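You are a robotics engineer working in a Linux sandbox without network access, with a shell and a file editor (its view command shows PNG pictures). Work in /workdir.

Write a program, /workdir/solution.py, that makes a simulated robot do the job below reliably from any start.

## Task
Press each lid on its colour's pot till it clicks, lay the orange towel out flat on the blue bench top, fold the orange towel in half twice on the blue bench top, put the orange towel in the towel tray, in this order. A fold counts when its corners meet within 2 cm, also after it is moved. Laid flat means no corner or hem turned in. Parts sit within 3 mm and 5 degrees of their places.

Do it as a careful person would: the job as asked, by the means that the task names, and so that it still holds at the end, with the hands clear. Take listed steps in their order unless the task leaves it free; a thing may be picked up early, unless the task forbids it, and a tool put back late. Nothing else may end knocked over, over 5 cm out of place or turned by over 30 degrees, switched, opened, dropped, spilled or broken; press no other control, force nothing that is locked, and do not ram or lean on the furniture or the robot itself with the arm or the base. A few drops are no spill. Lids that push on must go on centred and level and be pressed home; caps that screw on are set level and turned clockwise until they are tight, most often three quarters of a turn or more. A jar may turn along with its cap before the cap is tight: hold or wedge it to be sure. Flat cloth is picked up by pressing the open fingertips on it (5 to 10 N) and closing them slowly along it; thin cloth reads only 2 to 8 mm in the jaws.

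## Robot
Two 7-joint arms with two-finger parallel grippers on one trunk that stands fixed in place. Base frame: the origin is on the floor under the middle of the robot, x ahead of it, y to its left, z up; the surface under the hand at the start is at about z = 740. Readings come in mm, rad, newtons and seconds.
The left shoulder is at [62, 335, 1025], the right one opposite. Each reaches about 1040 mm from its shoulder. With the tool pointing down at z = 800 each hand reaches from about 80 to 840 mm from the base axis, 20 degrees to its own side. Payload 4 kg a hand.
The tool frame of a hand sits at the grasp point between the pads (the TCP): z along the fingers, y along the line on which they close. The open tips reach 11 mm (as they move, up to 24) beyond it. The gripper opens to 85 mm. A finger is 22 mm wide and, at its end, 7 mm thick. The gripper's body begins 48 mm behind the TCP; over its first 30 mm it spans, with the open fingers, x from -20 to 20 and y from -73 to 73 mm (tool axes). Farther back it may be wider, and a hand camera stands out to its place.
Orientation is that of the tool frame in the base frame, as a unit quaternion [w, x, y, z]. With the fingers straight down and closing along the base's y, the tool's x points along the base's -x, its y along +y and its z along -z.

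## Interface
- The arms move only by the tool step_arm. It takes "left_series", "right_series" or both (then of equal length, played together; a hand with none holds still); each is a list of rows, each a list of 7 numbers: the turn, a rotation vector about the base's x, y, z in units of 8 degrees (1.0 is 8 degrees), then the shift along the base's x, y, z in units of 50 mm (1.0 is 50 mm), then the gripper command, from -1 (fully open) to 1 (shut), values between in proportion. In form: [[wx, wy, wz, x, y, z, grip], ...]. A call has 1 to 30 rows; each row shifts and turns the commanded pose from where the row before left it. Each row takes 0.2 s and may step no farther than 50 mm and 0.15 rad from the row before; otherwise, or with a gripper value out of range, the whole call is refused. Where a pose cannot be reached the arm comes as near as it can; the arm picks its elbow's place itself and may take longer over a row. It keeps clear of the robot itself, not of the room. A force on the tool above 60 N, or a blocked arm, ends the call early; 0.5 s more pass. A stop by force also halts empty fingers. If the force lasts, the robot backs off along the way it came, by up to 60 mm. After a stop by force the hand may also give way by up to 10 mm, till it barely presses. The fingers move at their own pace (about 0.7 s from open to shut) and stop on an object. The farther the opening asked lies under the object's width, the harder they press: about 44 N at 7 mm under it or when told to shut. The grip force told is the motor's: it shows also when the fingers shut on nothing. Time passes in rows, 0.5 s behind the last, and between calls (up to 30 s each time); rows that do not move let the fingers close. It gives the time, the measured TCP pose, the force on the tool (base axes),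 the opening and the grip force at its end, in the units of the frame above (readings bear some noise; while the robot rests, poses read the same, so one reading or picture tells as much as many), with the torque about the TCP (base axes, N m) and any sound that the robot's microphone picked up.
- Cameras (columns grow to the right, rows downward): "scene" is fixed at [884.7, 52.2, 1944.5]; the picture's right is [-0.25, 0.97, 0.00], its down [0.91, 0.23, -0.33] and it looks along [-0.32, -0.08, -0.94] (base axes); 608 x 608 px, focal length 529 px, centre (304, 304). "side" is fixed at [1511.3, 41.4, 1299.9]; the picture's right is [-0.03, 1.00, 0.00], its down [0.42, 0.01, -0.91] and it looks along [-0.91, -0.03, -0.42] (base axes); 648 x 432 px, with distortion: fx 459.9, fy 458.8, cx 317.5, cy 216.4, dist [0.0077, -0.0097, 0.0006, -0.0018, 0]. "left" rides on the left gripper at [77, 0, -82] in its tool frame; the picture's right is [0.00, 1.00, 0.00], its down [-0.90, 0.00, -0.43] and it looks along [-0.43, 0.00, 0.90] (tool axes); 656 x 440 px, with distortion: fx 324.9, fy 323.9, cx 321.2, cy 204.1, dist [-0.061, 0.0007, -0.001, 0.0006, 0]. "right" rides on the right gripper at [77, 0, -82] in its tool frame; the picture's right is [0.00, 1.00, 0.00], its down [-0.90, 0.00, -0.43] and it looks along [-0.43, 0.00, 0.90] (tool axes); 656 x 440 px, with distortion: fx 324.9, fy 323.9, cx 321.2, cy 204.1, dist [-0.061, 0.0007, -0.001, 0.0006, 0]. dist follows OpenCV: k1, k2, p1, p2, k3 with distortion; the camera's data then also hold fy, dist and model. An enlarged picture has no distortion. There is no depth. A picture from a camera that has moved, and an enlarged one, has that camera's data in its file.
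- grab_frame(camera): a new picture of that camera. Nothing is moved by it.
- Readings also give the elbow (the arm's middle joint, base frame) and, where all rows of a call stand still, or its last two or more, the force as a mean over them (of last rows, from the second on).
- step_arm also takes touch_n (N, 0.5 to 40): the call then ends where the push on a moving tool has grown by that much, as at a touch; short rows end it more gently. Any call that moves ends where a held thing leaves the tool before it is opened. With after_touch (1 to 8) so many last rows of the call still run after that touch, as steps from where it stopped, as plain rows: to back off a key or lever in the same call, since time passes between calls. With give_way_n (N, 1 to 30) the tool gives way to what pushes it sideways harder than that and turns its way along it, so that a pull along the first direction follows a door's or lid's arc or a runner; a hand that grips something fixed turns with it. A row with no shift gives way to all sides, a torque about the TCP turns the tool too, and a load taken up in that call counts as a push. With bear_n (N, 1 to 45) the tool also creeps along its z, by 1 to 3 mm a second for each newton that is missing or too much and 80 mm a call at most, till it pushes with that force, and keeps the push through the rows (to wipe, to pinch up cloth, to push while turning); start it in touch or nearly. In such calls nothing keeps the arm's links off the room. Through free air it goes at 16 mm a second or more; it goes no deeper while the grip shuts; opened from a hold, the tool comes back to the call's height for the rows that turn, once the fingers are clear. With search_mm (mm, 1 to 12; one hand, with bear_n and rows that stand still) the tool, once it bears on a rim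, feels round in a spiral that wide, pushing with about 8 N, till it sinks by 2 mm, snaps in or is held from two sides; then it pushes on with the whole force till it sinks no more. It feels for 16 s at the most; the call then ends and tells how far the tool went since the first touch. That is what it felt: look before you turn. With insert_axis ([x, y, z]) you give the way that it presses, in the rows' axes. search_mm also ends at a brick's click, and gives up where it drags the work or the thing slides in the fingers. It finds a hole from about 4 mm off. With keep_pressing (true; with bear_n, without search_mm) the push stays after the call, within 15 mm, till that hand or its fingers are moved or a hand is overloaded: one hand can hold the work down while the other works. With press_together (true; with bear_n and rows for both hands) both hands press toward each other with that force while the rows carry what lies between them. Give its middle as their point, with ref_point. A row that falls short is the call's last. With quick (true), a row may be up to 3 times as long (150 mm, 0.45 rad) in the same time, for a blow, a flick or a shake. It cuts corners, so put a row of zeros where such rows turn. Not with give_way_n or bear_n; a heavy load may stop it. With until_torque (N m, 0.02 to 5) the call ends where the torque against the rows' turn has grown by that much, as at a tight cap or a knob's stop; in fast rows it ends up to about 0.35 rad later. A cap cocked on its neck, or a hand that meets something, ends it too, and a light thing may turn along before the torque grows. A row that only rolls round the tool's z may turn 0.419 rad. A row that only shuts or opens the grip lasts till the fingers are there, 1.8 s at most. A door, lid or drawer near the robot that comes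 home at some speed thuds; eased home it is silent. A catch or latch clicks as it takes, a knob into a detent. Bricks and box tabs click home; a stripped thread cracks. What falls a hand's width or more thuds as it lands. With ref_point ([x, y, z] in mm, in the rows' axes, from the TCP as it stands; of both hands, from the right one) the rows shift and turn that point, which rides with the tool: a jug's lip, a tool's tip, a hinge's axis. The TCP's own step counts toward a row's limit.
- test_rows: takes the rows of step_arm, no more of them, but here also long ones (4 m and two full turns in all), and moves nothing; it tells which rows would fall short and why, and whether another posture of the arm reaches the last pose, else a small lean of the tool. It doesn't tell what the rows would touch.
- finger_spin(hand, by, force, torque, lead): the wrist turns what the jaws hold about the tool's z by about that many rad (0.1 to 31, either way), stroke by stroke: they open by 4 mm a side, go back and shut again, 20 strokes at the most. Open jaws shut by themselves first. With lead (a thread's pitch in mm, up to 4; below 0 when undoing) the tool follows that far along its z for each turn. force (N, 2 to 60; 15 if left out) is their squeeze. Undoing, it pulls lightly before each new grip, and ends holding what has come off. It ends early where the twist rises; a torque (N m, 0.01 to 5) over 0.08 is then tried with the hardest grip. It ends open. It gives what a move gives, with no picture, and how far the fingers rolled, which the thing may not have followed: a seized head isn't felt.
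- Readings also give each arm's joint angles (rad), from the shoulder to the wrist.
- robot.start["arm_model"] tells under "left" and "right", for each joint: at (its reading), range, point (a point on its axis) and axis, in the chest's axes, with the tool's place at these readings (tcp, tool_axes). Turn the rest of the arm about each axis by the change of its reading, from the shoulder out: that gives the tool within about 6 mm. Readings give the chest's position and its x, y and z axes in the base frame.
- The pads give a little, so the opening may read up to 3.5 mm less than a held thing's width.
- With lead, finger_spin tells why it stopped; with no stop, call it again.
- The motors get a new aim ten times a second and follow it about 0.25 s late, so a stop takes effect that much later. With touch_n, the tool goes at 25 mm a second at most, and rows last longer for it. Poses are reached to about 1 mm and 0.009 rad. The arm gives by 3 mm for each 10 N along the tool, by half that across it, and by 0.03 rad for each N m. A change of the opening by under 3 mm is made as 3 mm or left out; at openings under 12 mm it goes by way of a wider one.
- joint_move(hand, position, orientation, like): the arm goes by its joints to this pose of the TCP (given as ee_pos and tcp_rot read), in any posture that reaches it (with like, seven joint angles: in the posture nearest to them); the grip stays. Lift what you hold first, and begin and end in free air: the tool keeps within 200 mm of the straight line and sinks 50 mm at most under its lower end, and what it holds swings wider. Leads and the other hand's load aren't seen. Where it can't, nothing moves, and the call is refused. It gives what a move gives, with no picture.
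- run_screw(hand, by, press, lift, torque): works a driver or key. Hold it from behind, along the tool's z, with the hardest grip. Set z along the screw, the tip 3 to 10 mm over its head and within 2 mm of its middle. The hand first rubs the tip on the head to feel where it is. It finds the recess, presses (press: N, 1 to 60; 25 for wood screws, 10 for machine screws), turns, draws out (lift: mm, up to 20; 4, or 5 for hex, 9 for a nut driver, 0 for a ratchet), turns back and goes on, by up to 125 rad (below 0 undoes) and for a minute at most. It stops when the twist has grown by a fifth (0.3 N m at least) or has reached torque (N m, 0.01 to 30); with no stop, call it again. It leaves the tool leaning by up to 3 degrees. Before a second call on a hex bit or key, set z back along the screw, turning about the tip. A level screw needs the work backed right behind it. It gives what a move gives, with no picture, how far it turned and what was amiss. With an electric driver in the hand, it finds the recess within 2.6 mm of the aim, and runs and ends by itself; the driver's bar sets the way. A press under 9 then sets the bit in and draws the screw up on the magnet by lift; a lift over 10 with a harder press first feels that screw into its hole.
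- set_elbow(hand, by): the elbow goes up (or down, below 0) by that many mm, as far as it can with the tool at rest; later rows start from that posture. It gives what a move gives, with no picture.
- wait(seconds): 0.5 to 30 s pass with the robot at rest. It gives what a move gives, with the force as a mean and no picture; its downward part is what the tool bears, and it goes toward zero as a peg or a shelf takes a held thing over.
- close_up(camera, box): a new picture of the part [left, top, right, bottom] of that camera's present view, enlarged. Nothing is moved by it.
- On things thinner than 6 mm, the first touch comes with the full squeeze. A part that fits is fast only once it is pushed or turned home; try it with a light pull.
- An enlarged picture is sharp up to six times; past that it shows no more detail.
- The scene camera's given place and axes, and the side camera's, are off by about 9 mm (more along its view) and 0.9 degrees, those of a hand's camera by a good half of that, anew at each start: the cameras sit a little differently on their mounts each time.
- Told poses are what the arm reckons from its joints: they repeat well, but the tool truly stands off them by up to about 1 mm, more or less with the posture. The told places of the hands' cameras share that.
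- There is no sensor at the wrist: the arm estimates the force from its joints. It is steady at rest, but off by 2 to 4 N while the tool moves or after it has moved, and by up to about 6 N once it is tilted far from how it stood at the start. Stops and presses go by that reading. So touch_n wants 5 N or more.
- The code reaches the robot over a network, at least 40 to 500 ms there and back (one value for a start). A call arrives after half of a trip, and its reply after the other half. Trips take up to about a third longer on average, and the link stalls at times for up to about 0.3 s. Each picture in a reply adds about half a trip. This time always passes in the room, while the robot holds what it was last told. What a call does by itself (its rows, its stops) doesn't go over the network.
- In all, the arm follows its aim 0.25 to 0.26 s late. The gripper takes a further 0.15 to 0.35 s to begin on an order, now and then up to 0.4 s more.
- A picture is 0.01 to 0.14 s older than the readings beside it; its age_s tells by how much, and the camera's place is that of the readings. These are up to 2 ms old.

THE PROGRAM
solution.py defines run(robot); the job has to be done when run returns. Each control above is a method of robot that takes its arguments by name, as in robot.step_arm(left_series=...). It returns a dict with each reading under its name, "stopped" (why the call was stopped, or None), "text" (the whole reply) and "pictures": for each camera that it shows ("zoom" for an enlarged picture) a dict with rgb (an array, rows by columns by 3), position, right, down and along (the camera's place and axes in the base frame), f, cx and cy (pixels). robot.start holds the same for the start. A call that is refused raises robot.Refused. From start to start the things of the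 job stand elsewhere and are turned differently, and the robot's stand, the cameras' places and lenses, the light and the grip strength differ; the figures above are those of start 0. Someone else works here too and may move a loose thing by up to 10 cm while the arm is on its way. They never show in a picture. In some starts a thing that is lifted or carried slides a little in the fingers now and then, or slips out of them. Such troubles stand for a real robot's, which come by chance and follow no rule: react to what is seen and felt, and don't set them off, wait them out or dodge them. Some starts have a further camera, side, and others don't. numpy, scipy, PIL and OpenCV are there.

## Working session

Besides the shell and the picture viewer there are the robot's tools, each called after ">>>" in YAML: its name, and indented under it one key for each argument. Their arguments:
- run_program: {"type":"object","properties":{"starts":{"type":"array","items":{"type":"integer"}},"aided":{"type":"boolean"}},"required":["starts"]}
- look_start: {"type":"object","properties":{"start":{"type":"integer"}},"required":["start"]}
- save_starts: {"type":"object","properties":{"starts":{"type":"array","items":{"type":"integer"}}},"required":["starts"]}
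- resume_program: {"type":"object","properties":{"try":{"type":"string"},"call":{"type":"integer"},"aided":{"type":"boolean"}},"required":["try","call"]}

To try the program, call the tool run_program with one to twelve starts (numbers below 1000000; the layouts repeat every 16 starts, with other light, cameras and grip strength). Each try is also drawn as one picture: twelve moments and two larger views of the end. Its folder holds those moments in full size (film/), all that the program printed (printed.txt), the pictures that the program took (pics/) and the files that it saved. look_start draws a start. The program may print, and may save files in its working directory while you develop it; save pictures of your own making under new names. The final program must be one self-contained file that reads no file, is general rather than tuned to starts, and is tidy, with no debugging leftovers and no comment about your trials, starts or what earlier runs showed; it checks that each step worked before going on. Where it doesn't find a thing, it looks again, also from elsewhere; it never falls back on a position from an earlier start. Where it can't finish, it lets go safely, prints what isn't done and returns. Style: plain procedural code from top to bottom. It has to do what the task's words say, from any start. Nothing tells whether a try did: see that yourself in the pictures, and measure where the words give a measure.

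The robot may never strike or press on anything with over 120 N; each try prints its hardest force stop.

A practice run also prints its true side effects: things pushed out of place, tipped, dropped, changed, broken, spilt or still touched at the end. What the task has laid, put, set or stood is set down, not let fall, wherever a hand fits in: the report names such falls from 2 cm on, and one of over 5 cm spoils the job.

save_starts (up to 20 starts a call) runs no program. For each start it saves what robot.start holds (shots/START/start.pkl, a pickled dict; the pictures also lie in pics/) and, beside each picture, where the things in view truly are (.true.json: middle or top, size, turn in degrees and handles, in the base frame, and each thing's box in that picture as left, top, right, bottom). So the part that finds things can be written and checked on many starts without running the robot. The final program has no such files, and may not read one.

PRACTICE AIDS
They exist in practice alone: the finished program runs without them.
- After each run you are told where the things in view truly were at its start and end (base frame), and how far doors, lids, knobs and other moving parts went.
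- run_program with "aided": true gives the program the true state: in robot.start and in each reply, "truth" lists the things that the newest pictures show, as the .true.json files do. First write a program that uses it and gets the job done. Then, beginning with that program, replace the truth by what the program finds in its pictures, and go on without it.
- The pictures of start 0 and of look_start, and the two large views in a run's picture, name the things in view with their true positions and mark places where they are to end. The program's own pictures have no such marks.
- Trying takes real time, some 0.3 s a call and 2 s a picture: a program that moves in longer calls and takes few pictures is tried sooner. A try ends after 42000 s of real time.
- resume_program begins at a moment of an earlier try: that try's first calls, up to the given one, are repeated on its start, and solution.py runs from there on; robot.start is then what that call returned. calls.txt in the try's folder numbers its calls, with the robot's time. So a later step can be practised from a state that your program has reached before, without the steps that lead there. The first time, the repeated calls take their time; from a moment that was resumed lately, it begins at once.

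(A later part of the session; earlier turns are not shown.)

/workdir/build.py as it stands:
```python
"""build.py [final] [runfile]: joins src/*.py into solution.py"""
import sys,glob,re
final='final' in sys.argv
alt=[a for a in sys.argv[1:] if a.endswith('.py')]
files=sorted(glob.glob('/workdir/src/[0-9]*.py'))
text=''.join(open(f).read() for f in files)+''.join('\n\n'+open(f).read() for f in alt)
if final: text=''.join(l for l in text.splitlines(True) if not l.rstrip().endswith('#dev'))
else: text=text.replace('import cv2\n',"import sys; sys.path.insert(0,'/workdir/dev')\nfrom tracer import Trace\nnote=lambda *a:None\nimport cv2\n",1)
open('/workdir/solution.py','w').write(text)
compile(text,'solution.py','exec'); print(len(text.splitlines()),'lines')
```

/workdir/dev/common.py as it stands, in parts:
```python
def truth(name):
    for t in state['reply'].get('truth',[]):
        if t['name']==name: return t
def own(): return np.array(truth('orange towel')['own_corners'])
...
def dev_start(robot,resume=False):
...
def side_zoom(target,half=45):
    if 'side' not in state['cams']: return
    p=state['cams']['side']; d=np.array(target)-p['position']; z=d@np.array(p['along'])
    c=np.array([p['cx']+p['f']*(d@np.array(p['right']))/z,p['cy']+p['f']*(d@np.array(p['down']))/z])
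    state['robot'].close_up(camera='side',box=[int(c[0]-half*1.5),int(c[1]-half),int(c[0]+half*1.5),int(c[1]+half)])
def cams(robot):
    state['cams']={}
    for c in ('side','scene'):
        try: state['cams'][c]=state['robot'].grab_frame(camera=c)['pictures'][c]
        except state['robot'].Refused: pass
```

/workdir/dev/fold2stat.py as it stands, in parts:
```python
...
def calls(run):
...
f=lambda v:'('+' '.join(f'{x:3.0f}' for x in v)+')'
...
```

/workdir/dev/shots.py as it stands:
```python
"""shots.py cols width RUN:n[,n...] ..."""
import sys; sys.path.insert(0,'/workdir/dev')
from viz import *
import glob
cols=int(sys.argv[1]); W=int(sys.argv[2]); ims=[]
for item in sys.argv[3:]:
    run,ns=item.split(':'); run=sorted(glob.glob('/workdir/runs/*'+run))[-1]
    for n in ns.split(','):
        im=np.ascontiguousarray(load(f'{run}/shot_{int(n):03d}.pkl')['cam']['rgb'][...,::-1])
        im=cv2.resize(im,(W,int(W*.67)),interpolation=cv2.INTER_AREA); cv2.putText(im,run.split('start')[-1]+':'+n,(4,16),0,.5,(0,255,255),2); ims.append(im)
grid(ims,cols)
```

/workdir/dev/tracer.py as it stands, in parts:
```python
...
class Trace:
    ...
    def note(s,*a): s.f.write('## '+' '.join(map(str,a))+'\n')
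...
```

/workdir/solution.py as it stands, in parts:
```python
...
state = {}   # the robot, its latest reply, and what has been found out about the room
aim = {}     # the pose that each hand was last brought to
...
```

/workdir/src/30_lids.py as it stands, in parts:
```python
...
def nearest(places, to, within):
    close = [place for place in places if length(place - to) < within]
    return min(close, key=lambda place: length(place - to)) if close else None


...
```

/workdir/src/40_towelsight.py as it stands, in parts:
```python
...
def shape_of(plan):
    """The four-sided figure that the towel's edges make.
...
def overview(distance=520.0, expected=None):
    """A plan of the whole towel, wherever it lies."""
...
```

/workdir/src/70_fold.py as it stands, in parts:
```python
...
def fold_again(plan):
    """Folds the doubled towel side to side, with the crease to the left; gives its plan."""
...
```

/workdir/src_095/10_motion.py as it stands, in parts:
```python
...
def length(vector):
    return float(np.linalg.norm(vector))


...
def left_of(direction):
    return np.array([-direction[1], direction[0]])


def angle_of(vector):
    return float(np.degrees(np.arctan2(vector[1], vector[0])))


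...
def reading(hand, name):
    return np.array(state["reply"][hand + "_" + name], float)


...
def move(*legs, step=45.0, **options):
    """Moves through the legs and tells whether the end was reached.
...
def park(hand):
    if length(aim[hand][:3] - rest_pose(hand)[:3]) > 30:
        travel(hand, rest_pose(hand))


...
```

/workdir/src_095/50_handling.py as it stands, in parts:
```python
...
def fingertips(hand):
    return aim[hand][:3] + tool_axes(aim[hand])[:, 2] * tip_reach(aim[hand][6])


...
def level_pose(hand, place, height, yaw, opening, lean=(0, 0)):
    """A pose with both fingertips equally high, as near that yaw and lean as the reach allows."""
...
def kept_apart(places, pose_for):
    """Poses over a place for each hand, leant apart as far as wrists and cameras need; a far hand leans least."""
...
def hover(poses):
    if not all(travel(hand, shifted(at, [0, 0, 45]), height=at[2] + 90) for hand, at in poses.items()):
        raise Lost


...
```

View /workdir/v/a.png

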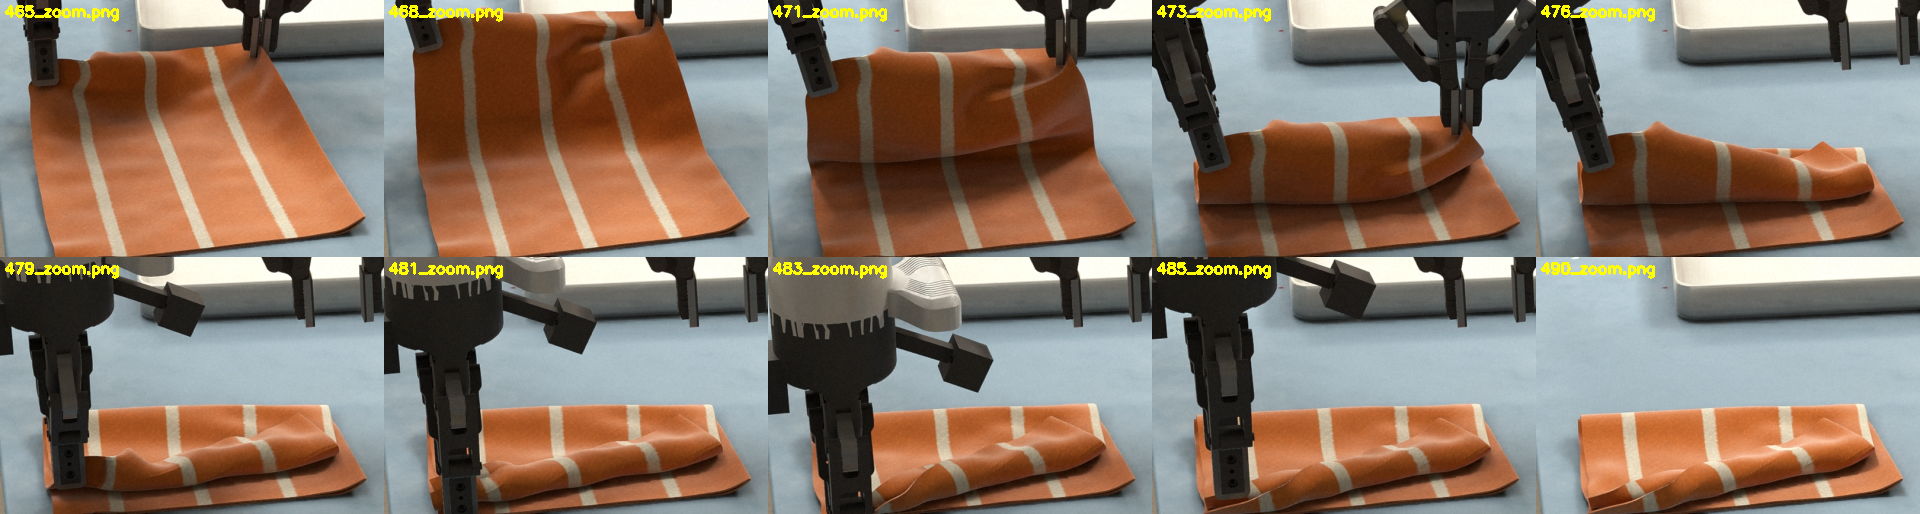

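```bash
cd /workdir && python3 dev/shots.py 4 480 097_start138:311,324,331,339 097_start140:252,267,404 097_start134:419 097_start143:306,321 097_start133:259 097_start137:264 2>&1 | tail -2
```

```text
(no output)
```

View /workdir/v/a.png

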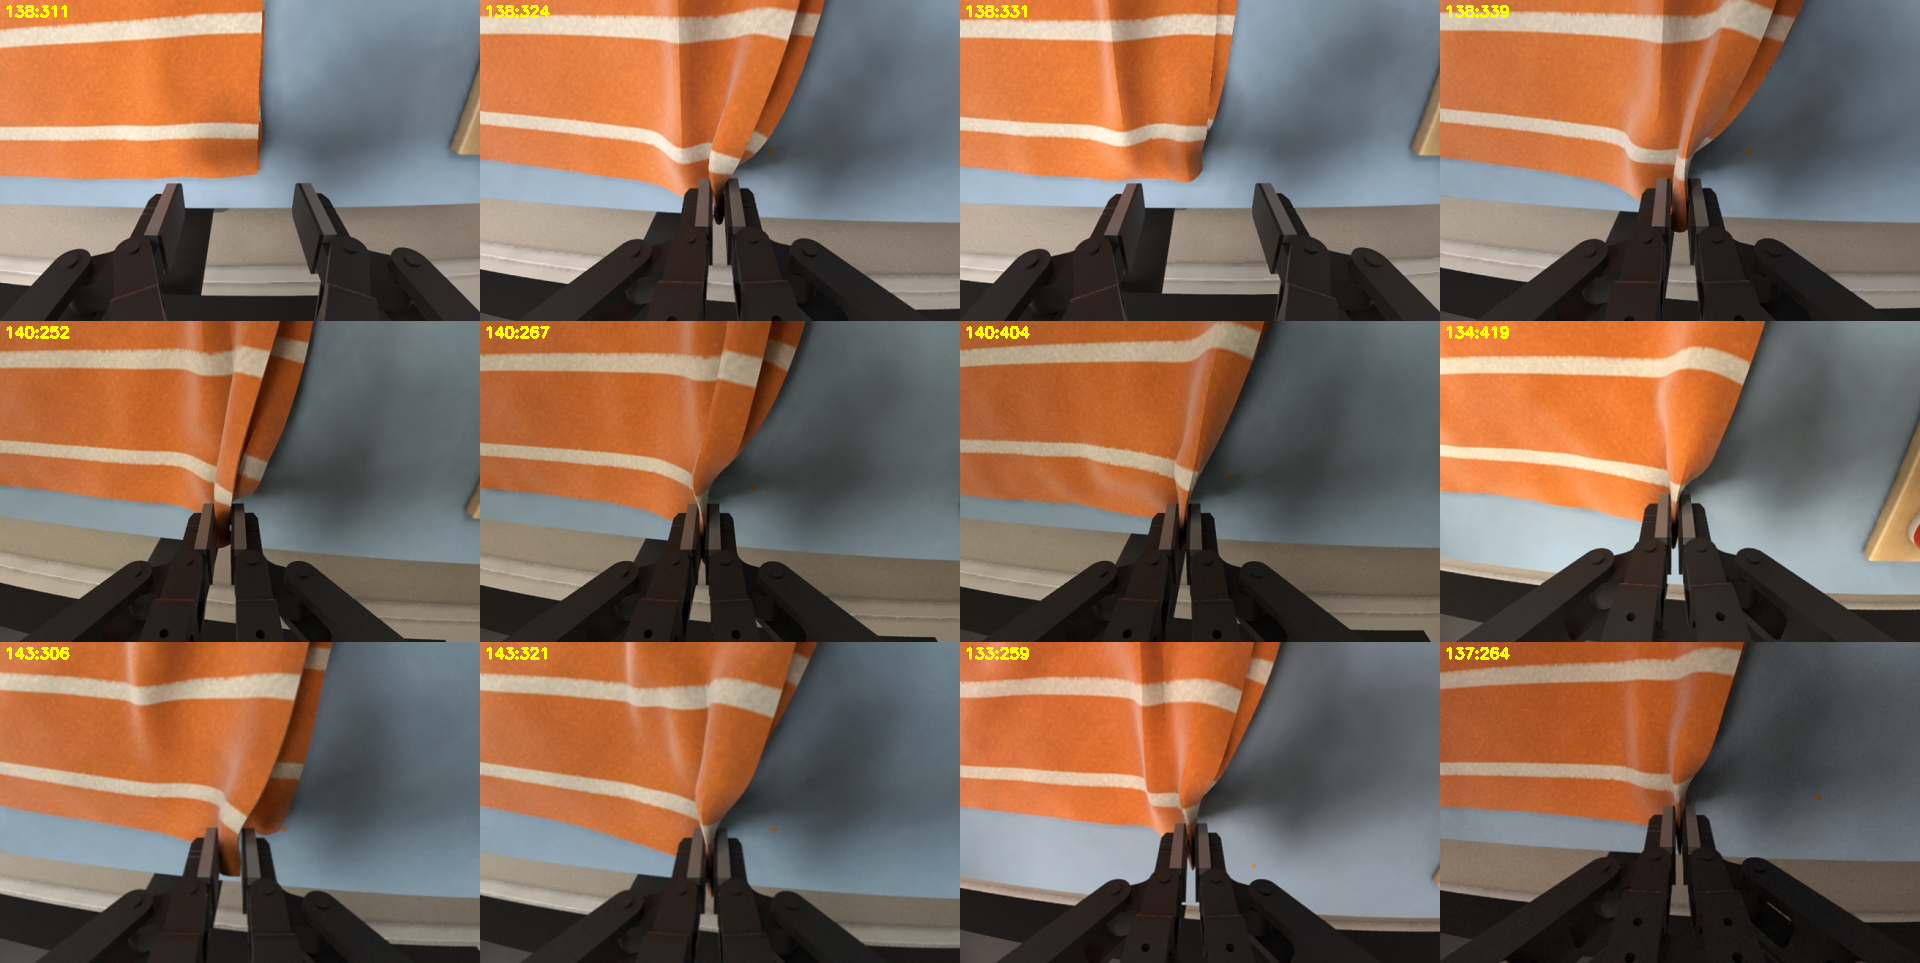

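```bash
cd /workdir && grep -n "^V=\|^V\[" dev/exp3[3-8].py | cut -c1-400; for r in runs/08[1-9]_* runs/09[0-6]_*; do echo "== $r"; grep -E "^## " $r/trace.txt | grep -vE "undisturbed|slack|shape|edge (is|was)|REPORT" | cut -c1-150 | head -14; done | head -190
```

```text
dev/exp36.py:28:V={81:[(32,FLAT(2.5),8),(32,FLAT(1.2),14)],
dev/exp37.py:9:V={88:dict(FOLD_PATH=P([0]*9)),89:dict(FOLD_PATH=P([11,11,11,11,11,10,6,2,0]),EDGE_DEPTH=40),90:dict(FOLD_PATH=P([6,6,6,6,6,5,3,1,0]),EDGE_DEPTH=33)}
dev/exp38.py:25:V={92:[(42,),(47,)],93:[(47,),(53,)],94:[(53,),(61,)],95:[(61,),(38,)]}
== runs/081_start113
## TRIAL right (32, ((-20, 2.5), (40, 2.5)), 8)
## G right down tip 8.2 0.9 bottom,top [(2, 3, 1), (-2, 1, 2)] peak 13.0 w 48.9 g 0.9 Fz 8.5 T -0.09
## G right half tip 20.6 1.2 bottom,top [(4, 11, 1), (0, 11, 5)] peak 15.0 w 20.1 g 1.5 Fz 7.1 T -0.35
## G right shut tip 33.4 1.8 bottom,top [(4, 33, 2), (0, 33, 4)] peak 22.0 w 3.9 g 5.1 Fz 7.2 T -0.38
## pinched right [ 380. -120.] w 3.3 g 29.6 lean 8 twist -90
## G right lifted tip 33.4 32.6 bottom,top [(6, 33, 40), (-2, 32, 35)] peak 48.0 w 3.3 g 29.9 Fz 0.8 T -0.18
## G right released tip 13.9 50.0 bottom,top [(2, 17, 14), (-6, 9, 8)] peak 18.0 w 40.5 g 0.1 Fz -0.1 T -0.25
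## TRIAL left (32, ((-20, 1.2), (40, 1.2)), 14)
## G left down tip 10.3 0.2 bottom,top [(2, 1, 1), (-2, 0, 2)] peak 18.0 w 49.5 g 3.1 Fz 14.8 T -0.24
## G left half tip 20.2 1.2 bottom,top [(4, 9, 0), (0, 12, 6)] peak 18.0 w 19.5 g 1.3 Fz 13.2 T -0.2
## G left shut tip 31.7 0.9 bottom,top [(4, 31, 1), (0, 30, 5)] peak 18.0 w 3.9 g 30.1 Fz 16.5 T 0.02
## pinched left [378. 176.] w 3.9 g 29.1 lean 7 twist 90
## G left lifted tip 31.9 29.1 bottom,top [(2, 31, 29), (-4, 30, 33)] peak 46.0 w 3.9 g 29.9 Fz -0.6 T -0.13
## G left released tip 12.4 47.3 bottom,top [(-4, 8, 1), (-8, 8, 3)] peak 18.0 w 39.9 g 0.0 Fz -1.7 T 0.2
== runs/082_start113
## TRIAL right (32, ((-20, 1.2), (40, 1.2)), 14)
## G right down tip 10.7 0.5 bottom,top [(2, 3, 1), (-2, 1, 2)] peak 13.0 w 49.5 g 2.7 Fz 13.2 T -0.51
## G right half tip 21.3 1.0 bottom,top [(4, 13, 1), (2, 13, 5)] peak 17.0 w 20.4 g 1.9 Fz 14.3 T -0.44
## G right shut tip 30.8 1.5 bottom,top [(4, 30, 7), (-2, 29, 5)] peak 22.0 w 3.9 g 7.2 Fz 13.1 T -0.45
## pinched right [ 380. -120.] w 3.6 g 29.5 lean 8 twist -90
## G right lifted tip 30.1 29.7 bottom,top [(4, 29, 38), (-4, 29, 33)] peak 45.0 w 3.6 g 30.4 Fz 0.6 T -0.24
## G right released tip 11.2 47.3 bottom,top [(0, 13, 13), (-8, 5, 10)] peak 18.0 w 40.5 g 0.0 Fz 0.1 T -0.23
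## TRIAL left (32, ((-20, 2.5), (9, 2.5), (15, -3), (24, -3), (32, 0)), 10)
## G left down tip 8.0 0.6 bottom,top [(2, 1, 1), (-2, -1, 2)] peak 18.0 w 48.3 g 0.5 Fz 9.8 T 0.0
## G left half tip 22.9 1.1 bottom,top [(6, 16, 3), (-1, 15, 5)] peak 18.0 w 20.4 g 1.1 Fz 8.8 T -0.06
## G left shut tip 30.8 2.0 bottom,top [(9, 18, 1), (-1, 30, 2)] peak 20.0 w 2.7 g 30.3 Fz 12.8 T 0.05
## pinched left [375. 172.] w 2.7 g 29.6 lean 0 twist 90
## G left lifted tip 31.7 31.2 bottom,top [(8, 19, 27), (-3, 31, 31)] peak 49.0 w 2.7 g 29.7 Fz 0.0 T 0.04
## G left released tip 12.5 48.9 bottom,top [(2, 0, 3), (-7, 16, 8)] peak 21.0 w 40.5 g 0.0 Fz -1.1 T 0.18
== runs/083_start113
## TRIAL right (32, ((-20, 2.5), (9, 2.5), (15, -3), (24, -3), (32, 0)), 10)
## G right down tip 8.3 0.9 bottom,top [(2, 3, 1), (-2, 1, 2)] peak 13.0 w 48.9 g 1.7 Fz 10.3 T -0.21
## G right half tip 23.1 1.6 bottom,top [(4, 12, 1), (2, 15, 8)] peak 17.0 w 20.1 g 0.4 Fz 10.3 T -0.36
## G right shut tip 31.0 2.4 bottom,top [(6, 12, 6), (0, 31, 2)] peak 15.0 w 2.4 g 13.2 Fz 11.8 T -0.09
## pinched right [ 380. -120.] w 2.4 g 29.9 lean 0 twist -90
## G right lifted tip 30.7 32.4 bottom,top [(0, 3, 3), (-2, 31, 31)] peak 46.0 w 2.4 g 30.0 Fz 0.8 T -0.24
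## G right released tip 12.3 49.6 bottom,top [(0, 3, 3), (-2, 15, 3)] peak 18.0 w 40.5 g 0.0 Fz 0.2 T -0.21
## TRIAL left (32, ((-20, 0.3), (40, 0.3)), 22)
## G left down tip 10.4 -0.3 bottom,top [(3, -1, 1), (0, -2, 2)] peak 17.0 w 51.3 g 5.1 Fz 20.8 T 0.13
## G left half tip 14.0 -0.8 bottom,top [(7, 6, 1), (0, 6, 3)] peak 17.0 w 22.8 g 4.4 Fz 21.3 T 0.37
## G left shut tip 35.9 1.4 bottom,top [(7, 35, 3), (0, 35, 4)] peak 27.0 w 3.6 g 10.7 Fz 25.0 T -0.16
## pinched left [376. 173.] w 3.3 g 29.8 lean 3 twist 90
## G left lifted tip 37.7 26.2 bottom,top [(5, 37, 28), (-1, 37, 27)] peak 42.0 w 3.3 g 29.4 Fz -1.4 T 0.01
## G left released tip 18.3 43.0 bottom,top [(-1, 7, 2), (-5, 4, 3)] peak 18.0 w 40.5 g 0.0 Fz -0.9 T -0.21
== runs/084_start113
## TRIAL right (32, ((-20, 0.3), (40, 0.3)), 22)
## G right down tip 11.4 -0.1 bottom,top [(2, 2, 1), (0, 0, 3)] peak 13.0 w 50.7 g 4.9 Fz 20.3 T -0.44
## G right half tip 12.8 -0.4 bottom,top [(6, 4, 1), (2, 5, 4)] peak 19.0 w 22.5 g 6.0 Fz 22.7 T 0.11
## G right shut tip 37.3 1.8 bottom,top [(6, 37, 2), (2, 37, 5)] peak 23.0 w 2.7 g 10.8 Fz 23.4 T -0.39
## pinched right [ 380. -120.] w 2.7 g 29.3 lean 3 twist -90
## G right lifted tip 38.0 25.7 bottom,top [(6, 31, 17), (-2, 38, 28)] peak 42.0 w 2.7 g 29.8 Fz 0.5 T -0.35
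## G right released tip 18.1 43.2 bottom,top [(6, -11, 13), (-4, -5, 11)] peak 16.0 w 39.9 g 0.1 Fz 0.5 T -0.14
## TRIAL left (32, ((-20, 2.5), (40, 2.5)), 8)
## G left down tip 8.1 0.7 bottom,top [(1, 2, 1), (-2, 1, 2)] peak 16.0 w 48.3 g 0.7 Fz 6.9 T -0.05
## G left half tip 20.5 0.7 bottom,top [(5, 12, 2), (-2, 12, 4)] peak 16.0 w 20.1 g 1.6 Fz 8.0 T 0.12
## G left shut tip 32.7 1.4 bottom,top [(3, 32, 5), (-3, 32, 4)] peak 18.0 w 3.6 g 28.2 Fz 8.7 T 0.04
## pinched left [362. 154.] w 3.6 g 27.5 lean 8 twist 90
## G left lifted tip 33.8 32.5 bottom,top [(3, 33, 36), (-4, 33, 35)] peak 49.0 w 3.6 g 27.6 Fz 0.4 T -0.14
## G left released tip 14.9 50.4 bottom,top [(-4, 9, 2), (-9, 11, 3)] peak 16.0 w 39.6 g 0.1 Fz -1.1 T -0.06
== runs/085_start113
## TRIAL right (32, ((-20, 2.5), (40, 2.5)), 8, 7)
## G right down tip 7.5 2.1 bottom,top [(2, 2, 1), (-2, 0, 3)] peak 13.0 w 48.9 g 0.9 Fz 8.3 T -0.05
## G right half tip 20.2 2.5 bottom,top [(2, 11, 1), (-2, 11, 4)] peak 16.0 w 20.1 g 1.3 Fz 6.7 T -0.08
## G right shut tip 33.9 2.4 bottom,top [(2, 34, 3), (-2, 33, 4)] peak 17.0 w 4.5 g 3.4 Fz 6.7 T -0.31
## pinched right [ 380. -120.] w 3.6 g 30.0 lean 11 twist -90
## G right lifted tip 34.4 34.0 bottom,top [(0, 34, 35), (-2, 33, 36)] peak 49.0 w 3.6 g 29.8 Fz 0.3 T -0.36
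## G right released tip 14.9 51.5 bottom,top [(-4, 11, 3), (-8, 11, 5)] peak 16.0 w 40.5 g 0.2 Fz -0.3 T -0.28
## TRIAL left (32, ((-20, 1.2), (40, 1.2)), 14, 7)
## G left down tip 9.1 1.4 bottom,top [(2, 2, 1), (-2, 1, 2)] peak 16.0 w 49.5 g 3.2 Fz 15.3 T 0.03
## G left half tip 19.8 1.2 bottom,top [(5, 11, 1), (1, 11, 2)] peak 15.0 w 20.7 g 1.4 Fz 13.9 T 0.18
## G left shut tip 32.7 2.2 bottom,top [(4, 31, 0), (-1, 32, 2)] peak 17.0 w 3.6 g 3.2 Fz 13.4 T 0.18
## pinched left [377. 175.] w 2.4 g 30.2 lean 11 twist 90
## G left lifted tip 33.7 31.5 bottom,top [(1, 7, 1), (-4, 33, 32)] peak 46.0 w 2.4 g 29.8 Fz -0.7 T -0.07
## G left released tip 14.4 48.4 bottom,top [(-2, 0, 1), (-4, 19, 5)] peak 19.0 w 40.5 g 0.0 Fz -1.6 T 0.03
== runs/086_start113
## TRIAL right (32, ((-20, 1.2), (40, 1.2)), 14, 7)
## G right down tip 9.4 1.7 bottom,top [(2, 3, 1), (-2, 1, 2)] peak 13.0 w 49.5 g 3.0 Fz 14.7 T -0.29
## G right half tip 21.5 2.1 bottom,top [(4, 13, 1), (2, 12, 6)] peak 16.0 w 20.4 g 1.2 Fz 13.5 T -0.33
## G right shut tip 32.1 2.1 bottom,top [(4, 32, 1), (0, 31, 4)] peak 17.0 w 2.4 g 29.6 Fz 13.4 T -0.24
## pinched right [ 380. -120.] w 2.4 g 29.6 lean 10 twist -90
## G right lifted tip 31.3 29.7 bottom,top [(0, 13, 9), (-2, 31, 32)] peak 45.0 w 2.4 g 29.6 Fz -0.3 T -0.3
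## G right released tip 12.6 47.5 bottom,top [(-2, 5, 4), (-4, 19, 2)] peak 17.0 w 39.6 g 0.1 Fz 1.0 T -0.23
## TRIAL left (32, ((-20, 2.5), (40, 2.5)), 8, 7)
## G left down tip 9.0 1.7 bottom,top [(2, 2, 1), (-1, 1, 2)] peak 17.0 w 48.9 g 0.2 Fz 7.9 T 0.22
## G left half tip 20.3 2.4 bottom,top [(4, 11, 1), (3, 12, 2)] peak 18.0 w 19.5 g 1.5 Fz 5.0 T 0.3
## G left shut tip 33.1 1.8 bottom,top [(5, 32, 0), (4, 33, 1)] peak 17.0 w 2.7 g 12.9 Fz 8.5 T -0.01
## pinched left [379. 177.] w 2.4 g 29.6 lean 11 twist 90
## G left lifted tip 33.5 33.5 bottom,top [(1, 12, 1), (4, 33, 33)] peak 46.0 w 2.4 g 29.7 Fz -0.2 T -0.1
## G left released tip 14.3 50.7 bottom,top [(2, 9, 1), (2, 18, 3)] peak 17.0 w 40.5 g 0.0 Fz -1.5 T 0.23
== runs/087_start113
## LG overview tips [392, -555, 249] [466, 107, 315] [[367, -117, 1], [367, 176, 1], [364, 178, 2], [364, -120, 2]] most 298 85.2 85.2 [0. 0.] [ -0. -
## pinched right [ 377. -124.] w 2.4 g 29.6 lean 6 twist 180
## pinched left [572. -94.] w 2.4 g 29.5 lean 6 twist 82
## LG eased tips [377, -92, 32] [550, -97, 32] [[365, -109, 13], [370, 172, 1], [366, 173, 2], [372, -92, 32]] most 282 2.4 2.4 [-0.  6.] [-6. -1.]
## layers right 2.4 1.0
## layers left 2.4 0.0
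## LG released tips [377, -112, 50] [549, -97, 8] [[362, -115, 7], [370, 172, 1], [366, 173, 2], [371, -108, 5]] most 288 39.6 2.4 [0. 6.] [-6. -1.]
## pinched right [ 377. -124.] w 2.7 g 29.4 lean 6 twist 180
## LG eased tips [377, -93, 32] [549, -97, 33] [[365, -94, 39], [368, 172, 1], [364, 170, 2], [372, -94, 34]] most 269 2.7 2.4 [0. 6.] [-6. -1.]
## layers right 2.7 0.16
## layers left 2.4 0.0
## LG hanging tips [377, -108, 285] [549, -111, 253] [[363, -108, 289], [383, -103, 4], [368, -111, 16], [371, -109, 287]] most 286 2.7 2.4 [16. -0.] 
## LG station tips [376, 102, 174] [550, 99, 143] [[362, 102, 178], [386, -44, 1], [367, -27, 2], [371, 102, 175]] most 231 2.7 2.4 [12.  0.] [-0. -0.
## corner [487. 146.] -86.8 [0.19 0.17 0.2  0.   0.   0.  ]
== runs/088_start113
## LG overview tips [392, -555, 249] [466, 107, 315] [[367, -117, 1], [367, 176, 1], [364, 178, 2], [364, -120, 2]] most 298 85.2 85.2 [0. 0.] [ -0. -
## pinched right [ 377. -119.] w 2.7 g 30.2 lean 6 twist -180
## pinched left [572. -94.] w 2.4 g 30.1 lean 6 twist 82
## LG eased tips [377, -83, 32] [550, -98, 33] [[370, -84, 32], [367, 171, 1], [362, 170, 1], [366, -84, 37]] most 258 2.7 2.4 [-0.  6.] [-6. -1.]
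## layers right 2.7 0.0
## layers left 2.4 0.0
## LG hanging tips [377, -103, 285] [550, -116, 253] [[370, -104, 283], [366, -109, 25], [377, -103, 21], [365, -104, 286]] most 265 2.4 2.4 [16. -1.]
## LG station tips [376, 107, 175] [551, 94, 143] [[370, 107, 174], [367, -22, 3], [363, -17, 2], [364, 107, 177]] most 217 2.4 2.4 [12. -1.] [-0. -0.
## corner [366. -24.] 2.9 0.0
## LG station tips [375, 68, 84] [548, 64, 62] [[368, 67, 83], [367, -23, 2], [363, -18, 2], [363, 67, 87]] most 124 2.4 2.4 [12. -1.] [ 0. -0.]
## corner [366. -25.] 3.7 0.3
## LG station tips [378, 8, 12] [551, 6, 9] [[371, 7, 11], [367, -29, 4], [363, -23, 1], [366, 7, 14]] most 37 2.4 2.4 [12.  0.] [-0.  0.]
## LG released tips [379, -12, 53] [587, 9, 69] [[370, 2, 7], [365, -31, 4], [361, -25, 2], [368, -15, 6]] most 34 40.5 29.7 [12.  0.] [-0. -0.]
## LG after press tips [379, -26, 52] [587, 9, 69] [[370, 0, 6], [366, -31, 3], [362, -25, 1], [369, -16, 4]] most 31 40.5 29.7 [12.  0.] [-0. -0.]
== runs/089_start113
## LG overview tips [392, -555, 249] [466, 107, 315] [[367, -117, 1], [367, 176, 1], [364, 178, 2], [364, -120, 2]] most 298 85.2 85.2 [0. 0.] [ -0. -
## pinched right [ 377. -119.] w 3.9 g 29.5 lean 6 twist -180
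## pinched left [572. -94.] w 2.4 g 29.6 lean 6 twist 82
## LG eased tips [377, -80, 32] [550, -97, 32] [[369, -81, 31], [368, 172, 1], [361, 170, 1], [365, -81, 39]] most 256 3.9 2.4 [-0.  6.] [-6. -1.]
## layers right 3.9 0.0
## layers left 2.4 0.0
## LG hanging tips [384, -104, 286] [550, -152, 255] [[377, -104, 281], [367, -110, 26], [367, -108, 26], [370, -102, 288]] most 262 3.9 2.4 [19. -6.]
## LG station tips [383, 107, 174] [551, 58, 142] [[375, 108, 171], [361, -34, 3], [354, -27, 2], [370, 109, 179]] most 227 3.9 2.4 [11. -3.] [0. 0.]
## corner [356. -35.] -0.9 0.8
## LG station tips [375, 57, 85] [545, 21, 62] [[368, 57, 81], [361, -34, 3], [354, -27, 2], [362, 58, 89]] most 126 3.9 2.4 [12. -3.] [-0. -0.]
## corner [356. -35.] -1.7 0.3
## LG station tips [371, 0, 11] [543, -20, 9] [[364, -1, 7], [358, -40, 2], [351, -31, 2], [358, -1, 15]] most 41 3.9 2.4 [12. -1.] [0. 0.]
## LG released tips [370, -19, 53] [579, -21, 70] [[360, -20, 4], [359, -44, 3], [352, -35, 1], [358, -25, 9]] most 24 40.5 30.0 [12. -1.] [ 0. -0.]
## LG after press tips [370, -32, 53] [579, -21, 70] [[360, -32, 4], [359, -44, 1], [352, -35, 1], [361, -37, 4]] most 12 40.5 30.3 [12. -1.] [ 0. -0.
== runs/090_start113
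## LG overview tips [392, -555, 249] [466, 107, 315] [[367, -117, 1], [367, 176, 1], [364, 178, 2], [364, -120, 2]] most 298 85.2 85.2 [0. 0.] [ -0. -
## pinched right [ 377. -119.] w 2.7 g 25.6 lean 6 twist 180
## pinched left [572. -94.] w 2.4 g 30.0 lean 6 twist 82
## LG eased tips [377, -86, 32] [550, -97, 33] [[369, -87, 35], [370, 174, 1], [367, 175, 2], [365, -87, 37]] most 264 2.7 2.4 [-0.  6.] [-6. -1.]
## layers right 2.7 0.0
## layers left 2.4 0.0
## LG hanging tips [381, -108, 285] [551, -135, 255] [[373, -107, 285], [374, -119, 25], [377, -116, 22], [369, -107, 286]] most 264 2.7 2.4 [18. -3.]
## LG station tips [380, 103, 174] [551, 74, 142] [[372, 104, 175], [370, -31, 3], [365, -22, 2], [368, 104, 176]] most 219 2.7 2.4 [12. -2.] [0. 0.]
## corner [369. -32.] 3.7 0.3
## LG station tips [378, 57, 83] [551, 50, 62] [[370, 57, 84], [370, -31, 3], [365, -22, 2], [366, 57, 85]] most 120 2.7 2.4 [12. -1.] [-0.  0.]
## corner [369. -34.] 5.4 0.5
## LG station tips [380, -4, 11] [553, 3, 9] [[373, -5, 12], [377, -39, 4], [372, -31, 2], [369, -6, 13]] most 35 2.7 2.4 [12.  0.] [ 0. -0.]
## LG released tips [382, -23, 53] [588, 7, 70] [[372, -11, 18], [373, -40, 4], [367, -31, 2], [370, -21, 8]] most 32 39.6 29.7 [12.  0.] [ 0. -0.]
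## LG after press tips [383, -37, 54] [588, 7, 70] [[370, -11, 8], [373, -41, 3], [367, -31, 1], [370, -27, 4]] most 31 39.6 29.7 [12.  0.] [ 0. -0.]
== runs/091_start113
## TRIAL right (34,)
## q [ 0.384  0.672 -0.253  2.072  0.307  0.407  2.274] [ 3.80100000e+02 -1.11200000e+02  7.62400000e+02 -1.09531387e-01
## G right w25 tip 22.0 1.1 bottom,top [(2, 10, 1), (0, 10, 6)] peak 15.0 w 25.2 g 1.6 Fz 10.0
## G right w12 tip 27.2 1.4 bottom,top [(2, 21, 1), (0, 21, 6)] peak 20.0 w 12.3 g 0.1 Fz 9.4
## G right w4 tip 32.3 1.6 bottom,top [(4, 32, 1), (0, 31, 5)] peak 21.0 w 3.6 g 5.6 Fz 11.7
## G right w0 tip 33.6 2.1 bottom,top [(4, 33, 1), (0, 33, 5)] peak 22.0 w 3.6 g 5.6 Fz 9.4
## pinched right [ 380. -120.] w 2.7 g 29.6 lean 6 twist 90
## G right lifted tip 33.7 31.2 bottom,top [(8, 46, 22), (-2, 33, 33)] peak 46.0 w 2.7 g 29.5 Fz -0.2
## G right open tip 14.4 8.7 bottom,top [(6, 32, 4), (-6, 12, 1)] peak 16.0 w 40.5 g 0.1 Fz 0.6
## G right released tip 14.3 48.2 bottom,top [(6, 32, 4), (-6, 12, 1)] peak 16.0 w 40.5 g 0.0 Fz 0.2
## G right pressed tip 0.6 48.3 bottom,top [(6, 32, 4), (-6, 6, 1)] peak 14.0 w 40.5 g 0.0 Fz 0.0
## TRIAL left (42,)
## q [-0.113  0.827 -0.829  2.142  1.059  0.637  1.663] [ 3.78400000e+02  1.63200000e+02  7.60500000e+02  3.66660236e-03
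## G left w25 tip 28.6 0.4 bottom,top [(4, 18, 2), (-1, 17, 6)] peak 17.0 w 25.2 g 1.9 Fz 8.7
== runs/092_start113
## TRIAL right (42,)
## G right w0 tip 41.1 1.8 bottom,top [(2, 38, 1), (0, 38, 6)] peak 19.0 w 6.3 g 9.9 Fz 9.8
## pinched right [ 380. -120.] w 4.5 g 20.0 lean 6 twist 90
## G right lifted tip 41.2 31.5 bottom,top [(2, 40, 30), (-2, 39, 35)] peak 48.0 w 4.5 g 20.4 Fz 0.1
## G right open tip 22.2 8.0 bottom,top [(-2, 17, 1), (-6, 16, 4)] peak 15.0 w 39.9 g 0.0 Fz 1.4
## G right released tip 21.8 48.5 bottom,top [(-2, 17, 1), (-6, 16, 4)] peak 15.0 w 39.9 g 0.0 Fz 0.3
## G right pressed tip 3.5 48.6 bottom,top [(-2, 12, 1), (-6, 11, 2)] peak 13.0 w 39.9 g 0.1 Fz -0.7
## TRIAL left (47,)
## G left w0 tip 46.7 1.4 bottom,top [(4, 43, 2), (1, 41, 15)] peak 28.0 w 8.4 g 21.9 Fz 10.3
## pinched left [381. 179.] w 7.5 g 19.6 lean 6 twist -90
## G left lifted tip 47.2 31.8 bottom,top [(3, 43, 28), (-1, 42, 46)] peak 58.0 w 7.5 g 20.1 Fz -1.1
## G left open tip 27.8 8.0 bottom,top [(1, 26, 1), (-4, 21, 2)] peak 16.0 w 39.9 g 0.1 Fz -0.7
## G left released tip 28.4 47.7 bottom,top [(1, 26, 1), (-3, 18, 2)] peak 17.0 w 39.9 g 0.1 Fz 0.4
## G left pressed tip 6.4 47.8 bottom,top [(-3, 21, 1), (-3, 6, 1)] peak 15.0 w 39.9 g 0.1 Fz -1.4
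== runs/093_start113
## TRIAL right (47,)
## G right w0 tip 46.4 1.8 bottom,top [(4, 42, 2), (0, 42, 4)] peak 20.0 w 10.5 g 28.7 Fz 8.0
## pinched right [ 380. -120.] w 10.5 g 27.7 lean 6 twist 90
## G right lifted tip 46.3 32.0 bottom,top [(0, 14, 1), (0, 42, 34)] peak 50.0 w 10.5 g 27.5 Fz 0.4
## G right open tip 27.5 8.8 bottom,top [(0, 5, 1), (-2, 21, 6)] peak 20.0 w 39.9 g 0.0 Fz 0.1
## G right released tip 27.0 48.7 bottom,top [(0, 5, 1), (-2, 21, 6)] peak 20.0 w 39.9 g 0.0 Fz -0.8
## G right pressed tip 5.9 48.3 bottom,top [(0, 5, 1), (-2, 17, 4)] peak 19.0 w 39.9 g 0.0 Fz -0.6
## TRIAL left (53,)
## G left w0 tip 52.5 1.5 bottom,top [(3, 52, 3), (-4, 50, 12)] peak 27.0 w 3.6 g 29.7 Fz 8.5
```

```bash
cd /workdir && cat > dev/depthstat.py <<'EOF'
import sys,glob,re,numpy as np
sys.path.insert(0,'/workdir/dev')
from fold2stat import calls,f
for g in sys.argv[1:]:
 for run in sorted(glob.glob('/workdir/runs/'+g)):
    C=calls(run)
    for i,c in enumerate(C):
        if any(n.startswith('edge is') for n in c['notes']):
            o=c['tw']; R=np.argsort(o[:,1])[:2]; R=R[np.argsort(o[R,0])]
            e=np.array([float(x) for x in re.findall(r'-?\d+\.?\d*',[n for n in c['notes'] if n.startswith('edge is')][0])])
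            down=C[i+2]; shut=C[i+3]; lay=None
            for d in C[i+3:i+16]:
                m=[n for n in d['notes'] if n.startswith('layers right')]
                if m: lay=m[0]; break
            p,w=d['P']['r']; ps,ws=shut['P']['r']; pd,wd=down['P']['r']
            print(run[-12:],c['n'],'edge err T,B',np.round(e[1]-o[R,1]),'x in',np.round(e[0]-o[R,0]),'z',o[R,2],'pin depth down',np.round(pd[1]+wd/2-o[R,1]),'shut',np.round(ps[1]+ws/2-o[R,1]),'ws',ws,lay,'T',f(d['tw'][R[0]]-p),'B',f(d['tw'][R[1]]-p))
EOF
python3 dev/depthstat.py '097_*' '098_*'
```

```text
097_start133 250 edge err T,B [-0. -1.] x in [15. 10.] z [3. 1.] pin depth down [40. 39.] shut [41. 40.] ws 6.1 layers right 4.6 0.0 T (-14   0 -20) B ( -8   2 -25)
097_start134 410 edge err T,B [ 1. -2.] x in [15. 11.] z [4. 1.] pin depth down [42. 39.] shut [42. 39.] ws 4.0 layers right 3.2 0.28 T (-12   0 -16) B ( -8   1 -26)
097_start135 273 edge err T,B [1. 3.] x in [16. 12.] z [6. 1.] pin depth down [43. 45.] shut [41. 43.] ws 4.7 layers right 4.0 0.0 T (-13   1 -17) B ( -5   2 -22)
097_start136 258 edge err T,B [-1.  0.] x in [14.  8.] z [4. 1.] pin depth down [40. 41.] shut [40. 41.] ws 6.5 layers right 4.9 0.0 T (-13   1 -20) B ( -6   1 -26)
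097_start136 465 edge err T,B [-4. -1.] x in [16.  7.] z [2. 1.] pin depth down [36. 39.] shut [36. 39.] ws 3.2 layers right 3.2 0.0 T ( -4  -2   7) B ( -4   1 -24)
097_start137 255 edge err T,B [-2. -1.] x in [13.  9.] z [2. 1.] pin depth down [38. 39.] shut [34. 35.] ws 10.4 layers right 3.2 0.0 T (-10   1 -20) B ( -7   2 -21)
097_start138 313 edge err T,B [-1.  1.] x in [12.  9.] z [2. 1.] pin depth down [39. 41.] shut [40. 42.] ws 8.1 layers right 6.0 0.41 T (-10  -0 -20) B ( -6  -0 -26)
097_start138 331 edge err T,B [-0.  2.] x in [12.  8.] z [1. 2.] pin depth down [40. 42.] shut [42. 44.] ws 8.8 layers right 8.3 0.0 T (-10  -0 -23) B ( -9  -1 -20)
097_start139 411 edge err T,B [ -2. -14.] x in [7. 4.] z [ 4. 22.] pin depth down [38. 26.] shut [40. 28.] ws 7.2 layers right 3.2 0.0 T ( -4   1 -15) B ( -6  -0   5)
097_start140 244 edge err T,B [-3. -1.] x in [12.  7.] z [2. 1.] pin depth down [38. 40.] shut [40. 42.] ws 9.9 layers right 8.4 0.75 T ( -9  -3 -13) B ( -4   0 -27)
097_start140 259 edge err T,B [ 0. -2.] x in [12.  9.] z [4. 1.] pin depth down [40. 38.] shut [41. 39.] ws 4.1 layers right 3.5 0.0 T (-11   1 -14) B ( -8   2 -23)
097_start140 396 edge err T,B [-2. -1.] x in [12.  9.] z [2. 1.] pin depth down [40. 41.] shut [39. 40.] ws 4.9 layers right 4.9 0.0 T (-12   1 -18) B ( -5   2 -23)
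097_start141 397 edge err T,B [-0. -8.] x in [11. 11.] z [1. 1.] pin depth down [41. 33.] shut [39. 31.] ws 3.9 layers right 3.7 0.0 T (-11   1 -16) B (-10   2 -25)
097_start142 367 edge err T,B [1. 1.] x in [16. 10.] z [3. 1.] pin depth down [42. 42.] shut [42. 42.] ws 7.7 layers right 4.9 0.0 T (-12   1 -19) B ( -7   3 -25)
097_start143 298 edge err T,B [-2.  2.] x in [12.  6.] z [4. 1.] pin depth down [38. 42.] shut [41. 45.] ws 11.5 layers right 11.5 1.0 T ( -7  -4  -6) B (-11 -27 -55)
097_start143 313 edge err T,B [-0. -0.] x in [14. 10.] z [7. 1.] pin depth down [41. 41.] shut [40. 40.] ws 7.6 layers right 3.6 0.25 T (-16   1 -11) B (-10   2 -22)
098_start140 11 edge err T,B [-2. -1.] x in [12.  9.] z [2. 1.] pin depth down [39. 40.] shut [39. 40.] ws 6.4 layers right 4.9 0.0 T (-13   1 -20) B ( -6   1 -27)
```

```bash
cd /workdir && cat > dev/exp41.py <<'EOF'
import os
f3=lambda v:'('+' '.join(f'{x:3.0f}' for x in v)+')'
def lg(tag,h='right'):
    o=own()-[0,0,740]; T,B,t,b=state['ids']; p=fingertips(h)-[0,0,740]
    note('LG',tag,'tip',f3(p),'T',f3(o[T]),'B',f3(o[B]),'b',f3(o[b]),'t',f3(o[t]),'most',round(max(length(p-q) for p in o for q in o)),'top',truth('orange towel')['top_z']-740,f3(reading(h,'ft_force')))
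def report(tag): pass
def name_corners():
    o=own(); R=np.argsort(o[:,1])[:2]; L=np.argsort(o[:,1])[2:]
    T,B=R[np.argsort(o[R,0])]; t=[i for i in L if {i,T} in ({0,1},{2,3})][0]; b=[i for i in L if i!=t][0]
    state['ids']=(T,B,t,b)
def zm():
    o=own().mean(0); side_zoom([o[0]+70,o[1]+50,760],36)
V={104:dict(fence=False),105:dict(fence=True)}
def run(robot):
    dev_start(robot,True); state['half width']=240; cams(robot)
    v=V[int(os.path.basename(os.getcwd()).split('_')[0])]; name_corners()
    plan=overview(430,own().mean(0)[:2]+[100,0])
    try:
        plan=fold_again(plan); lg('folded'); zm(); shape=shape_of(plan)
        along=shape['along']; across=left_of(along); angle=angle_of(along)
        edge,loop=(nearest(shape['corners'],shape['centre']-100*along+s*70*across,200)+20*along for s in (-1,1))
        note('edge',edge,'loop',loop)
        def at(h,place,z): return level_pose(h,place,z,angle+180,0)
        def both(way,z):
            places={'right':edge+(way-7)*across}
            if v['fence']: places['left']=loop+8*across
            return kept_apart(places,lambda h,lean:level_pose(h,places[h],z,angle+180,0,lean*0))
        if not v['fence']: park('left')
        hover(dict(sorted(both(-12,0).items()))); move(both(-12,8),step=20)
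        for h,p in both(-12,-3).items(): move({h:p},step=4,touch_n=5)
        z={h:aim[h][2] for h in both(0,0)}; lg('down')
        for way in (0,8,16,24,32,40):
            move({h:np.array([*p[:2],z[h]+0.7,*p[3:]]) for h,p in both(way,0).items()},step=4); lg(f'push {way}')
            if way in (16,32,40): zm()
        move(both(10,3),step=8); lg('back'); move(both(10,50)); lg('up'); zm()
        shape_of(overview(400,shape['centre']))
    except Lost: note('LOST',__import__('traceback').format_exc().split('File')[-2:])
EOF
python3 build.py dev/common.py dev/exp41.py
```

```text
1757 lines
```

>>> resume_program:
  try: "097_start140"
  call: 389
  aided: true

```text
start 140: the program ran to its end; ended at 969 s after 57 calls; force stops 0; side effects: none; picture: runs/104_start140/film.png
truly, at the start (base frame, mm): red pot lid middle [489.0, -456.0, 746.0], turned -20.0 degrees; yellow pot lid middle [777.0, -409.0, 746.0], turned 74.0 degrees; green pot lid middle [696.0, -499.0, 746.0], turned 34.0 degrees; purple pot lid middle [593.0, -612.0, 746.0], turned -123.0 degrees; orange towel middle [624.0, -56.0, 758.0], its own corners [[622.0, -83.0, 741.0], [691.0, -140.0, 758.0], [723.0, -34.0, 741.0], [560.0, 68.0, 741.0]], 24% lying open; blue bench top top [730.0, -50.0, 740.0], turned -90.0 degrees; tray top [666.0, 261.0, 744.0], turned -96.0 degrees; towel tray middle [666.0, 261.0, 757.0], turned -96.0 degrees
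truly, at the end (base frame, mm): red pot lid middle [456.0, -350.0, 783.0], turned -6.0 degrees; yellow pot lid middle [532.0, -350.0, 783.0], turned 78.0 degrees; green pot lid middle [608.0, -350.0, 783.0], turned 49.0 degrees; purple pot lid middle [684.0, -350.0, 783.0], turned -96.0 degrees; orange towel middle [519.0, -55.0, 744.0], its own corners [[404.0, -94.0, 748.0], [399.0, -80.0, 741.0], [401.0, -98.0, 741.0], [408.0, -99.0, 743.0]], 27% lying open; blue bench top top [730.0, -50.0, 740.0], turned -90.0 degrees; tray top [666.0, 261.0, 744.0], turned -96.0 degrees; towel tray middle [666.0, 261.0, 757.0], turned -96.0 degrees
```

>>> resume_program:
  try: "097_start140"
  call: 389
  aided: true

```text
start 140: the program ran to its end; ended at 970 s after 58 calls; force stops 0; side effects: none; picture: runs/105_start140/film.png
truly, at the start (base frame, mm): red pot lid middle [489.0, -456.0, 746.0], turned -20.0 degrees; yellow pot lid middle [777.0, -409.0, 746.0], turned 74.0 degrees; green pot lid middle [696.0, -499.0, 746.0], turned 34.0 degrees; purple pot lid middle [593.0, -612.0, 746.0], turned -123.0 degrees; orange towel middle [624.0, -56.0, 758.0], its own corners [[622.0, -83.0, 741.0], [691.0, -140.0, 758.0], [723.0, -34.0, 741.0], [560.0, 68.0, 741.0]], 24% lying open; blue bench top top [730.0, -50.0, 740.0], turned -90.0 degrees; tray top [666.0, 261.0, 744.0], turned -96.0 degrees; towel tray middle [666.0, 261.0, 757.0], turned -96.0 degrees
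truly, at the end (base frame, mm): red pot lid middle [456.0, -350.0, 783.0], turned -6.0 degrees; yellow pot lid middle [532.0, -350.0, 783.0], turned 78.0 degrees; green pot lid middle [608.0, -350.0, 783.0], turned 49.0 degrees; purple pot lid middle [684.0, -350.0, 783.0], turned -96.0 degrees; orange towel middle [513.0, -62.0, 745.0], its own corners [[406.0, -114.0, 749.0], [400.0, -103.0, 741.0], [404.0, -120.0, 742.0], [410.0, -109.0, 746.0]], 26% lying open; blue bench top top [730.0, -50.0, 740.0], turned -90.0 degrees; tray top [666.0, 261.0, 744.0], turned -96.0 degrees; towel tray middle [666.0, 261.0, 757.0], turned -96.0 degrees
```

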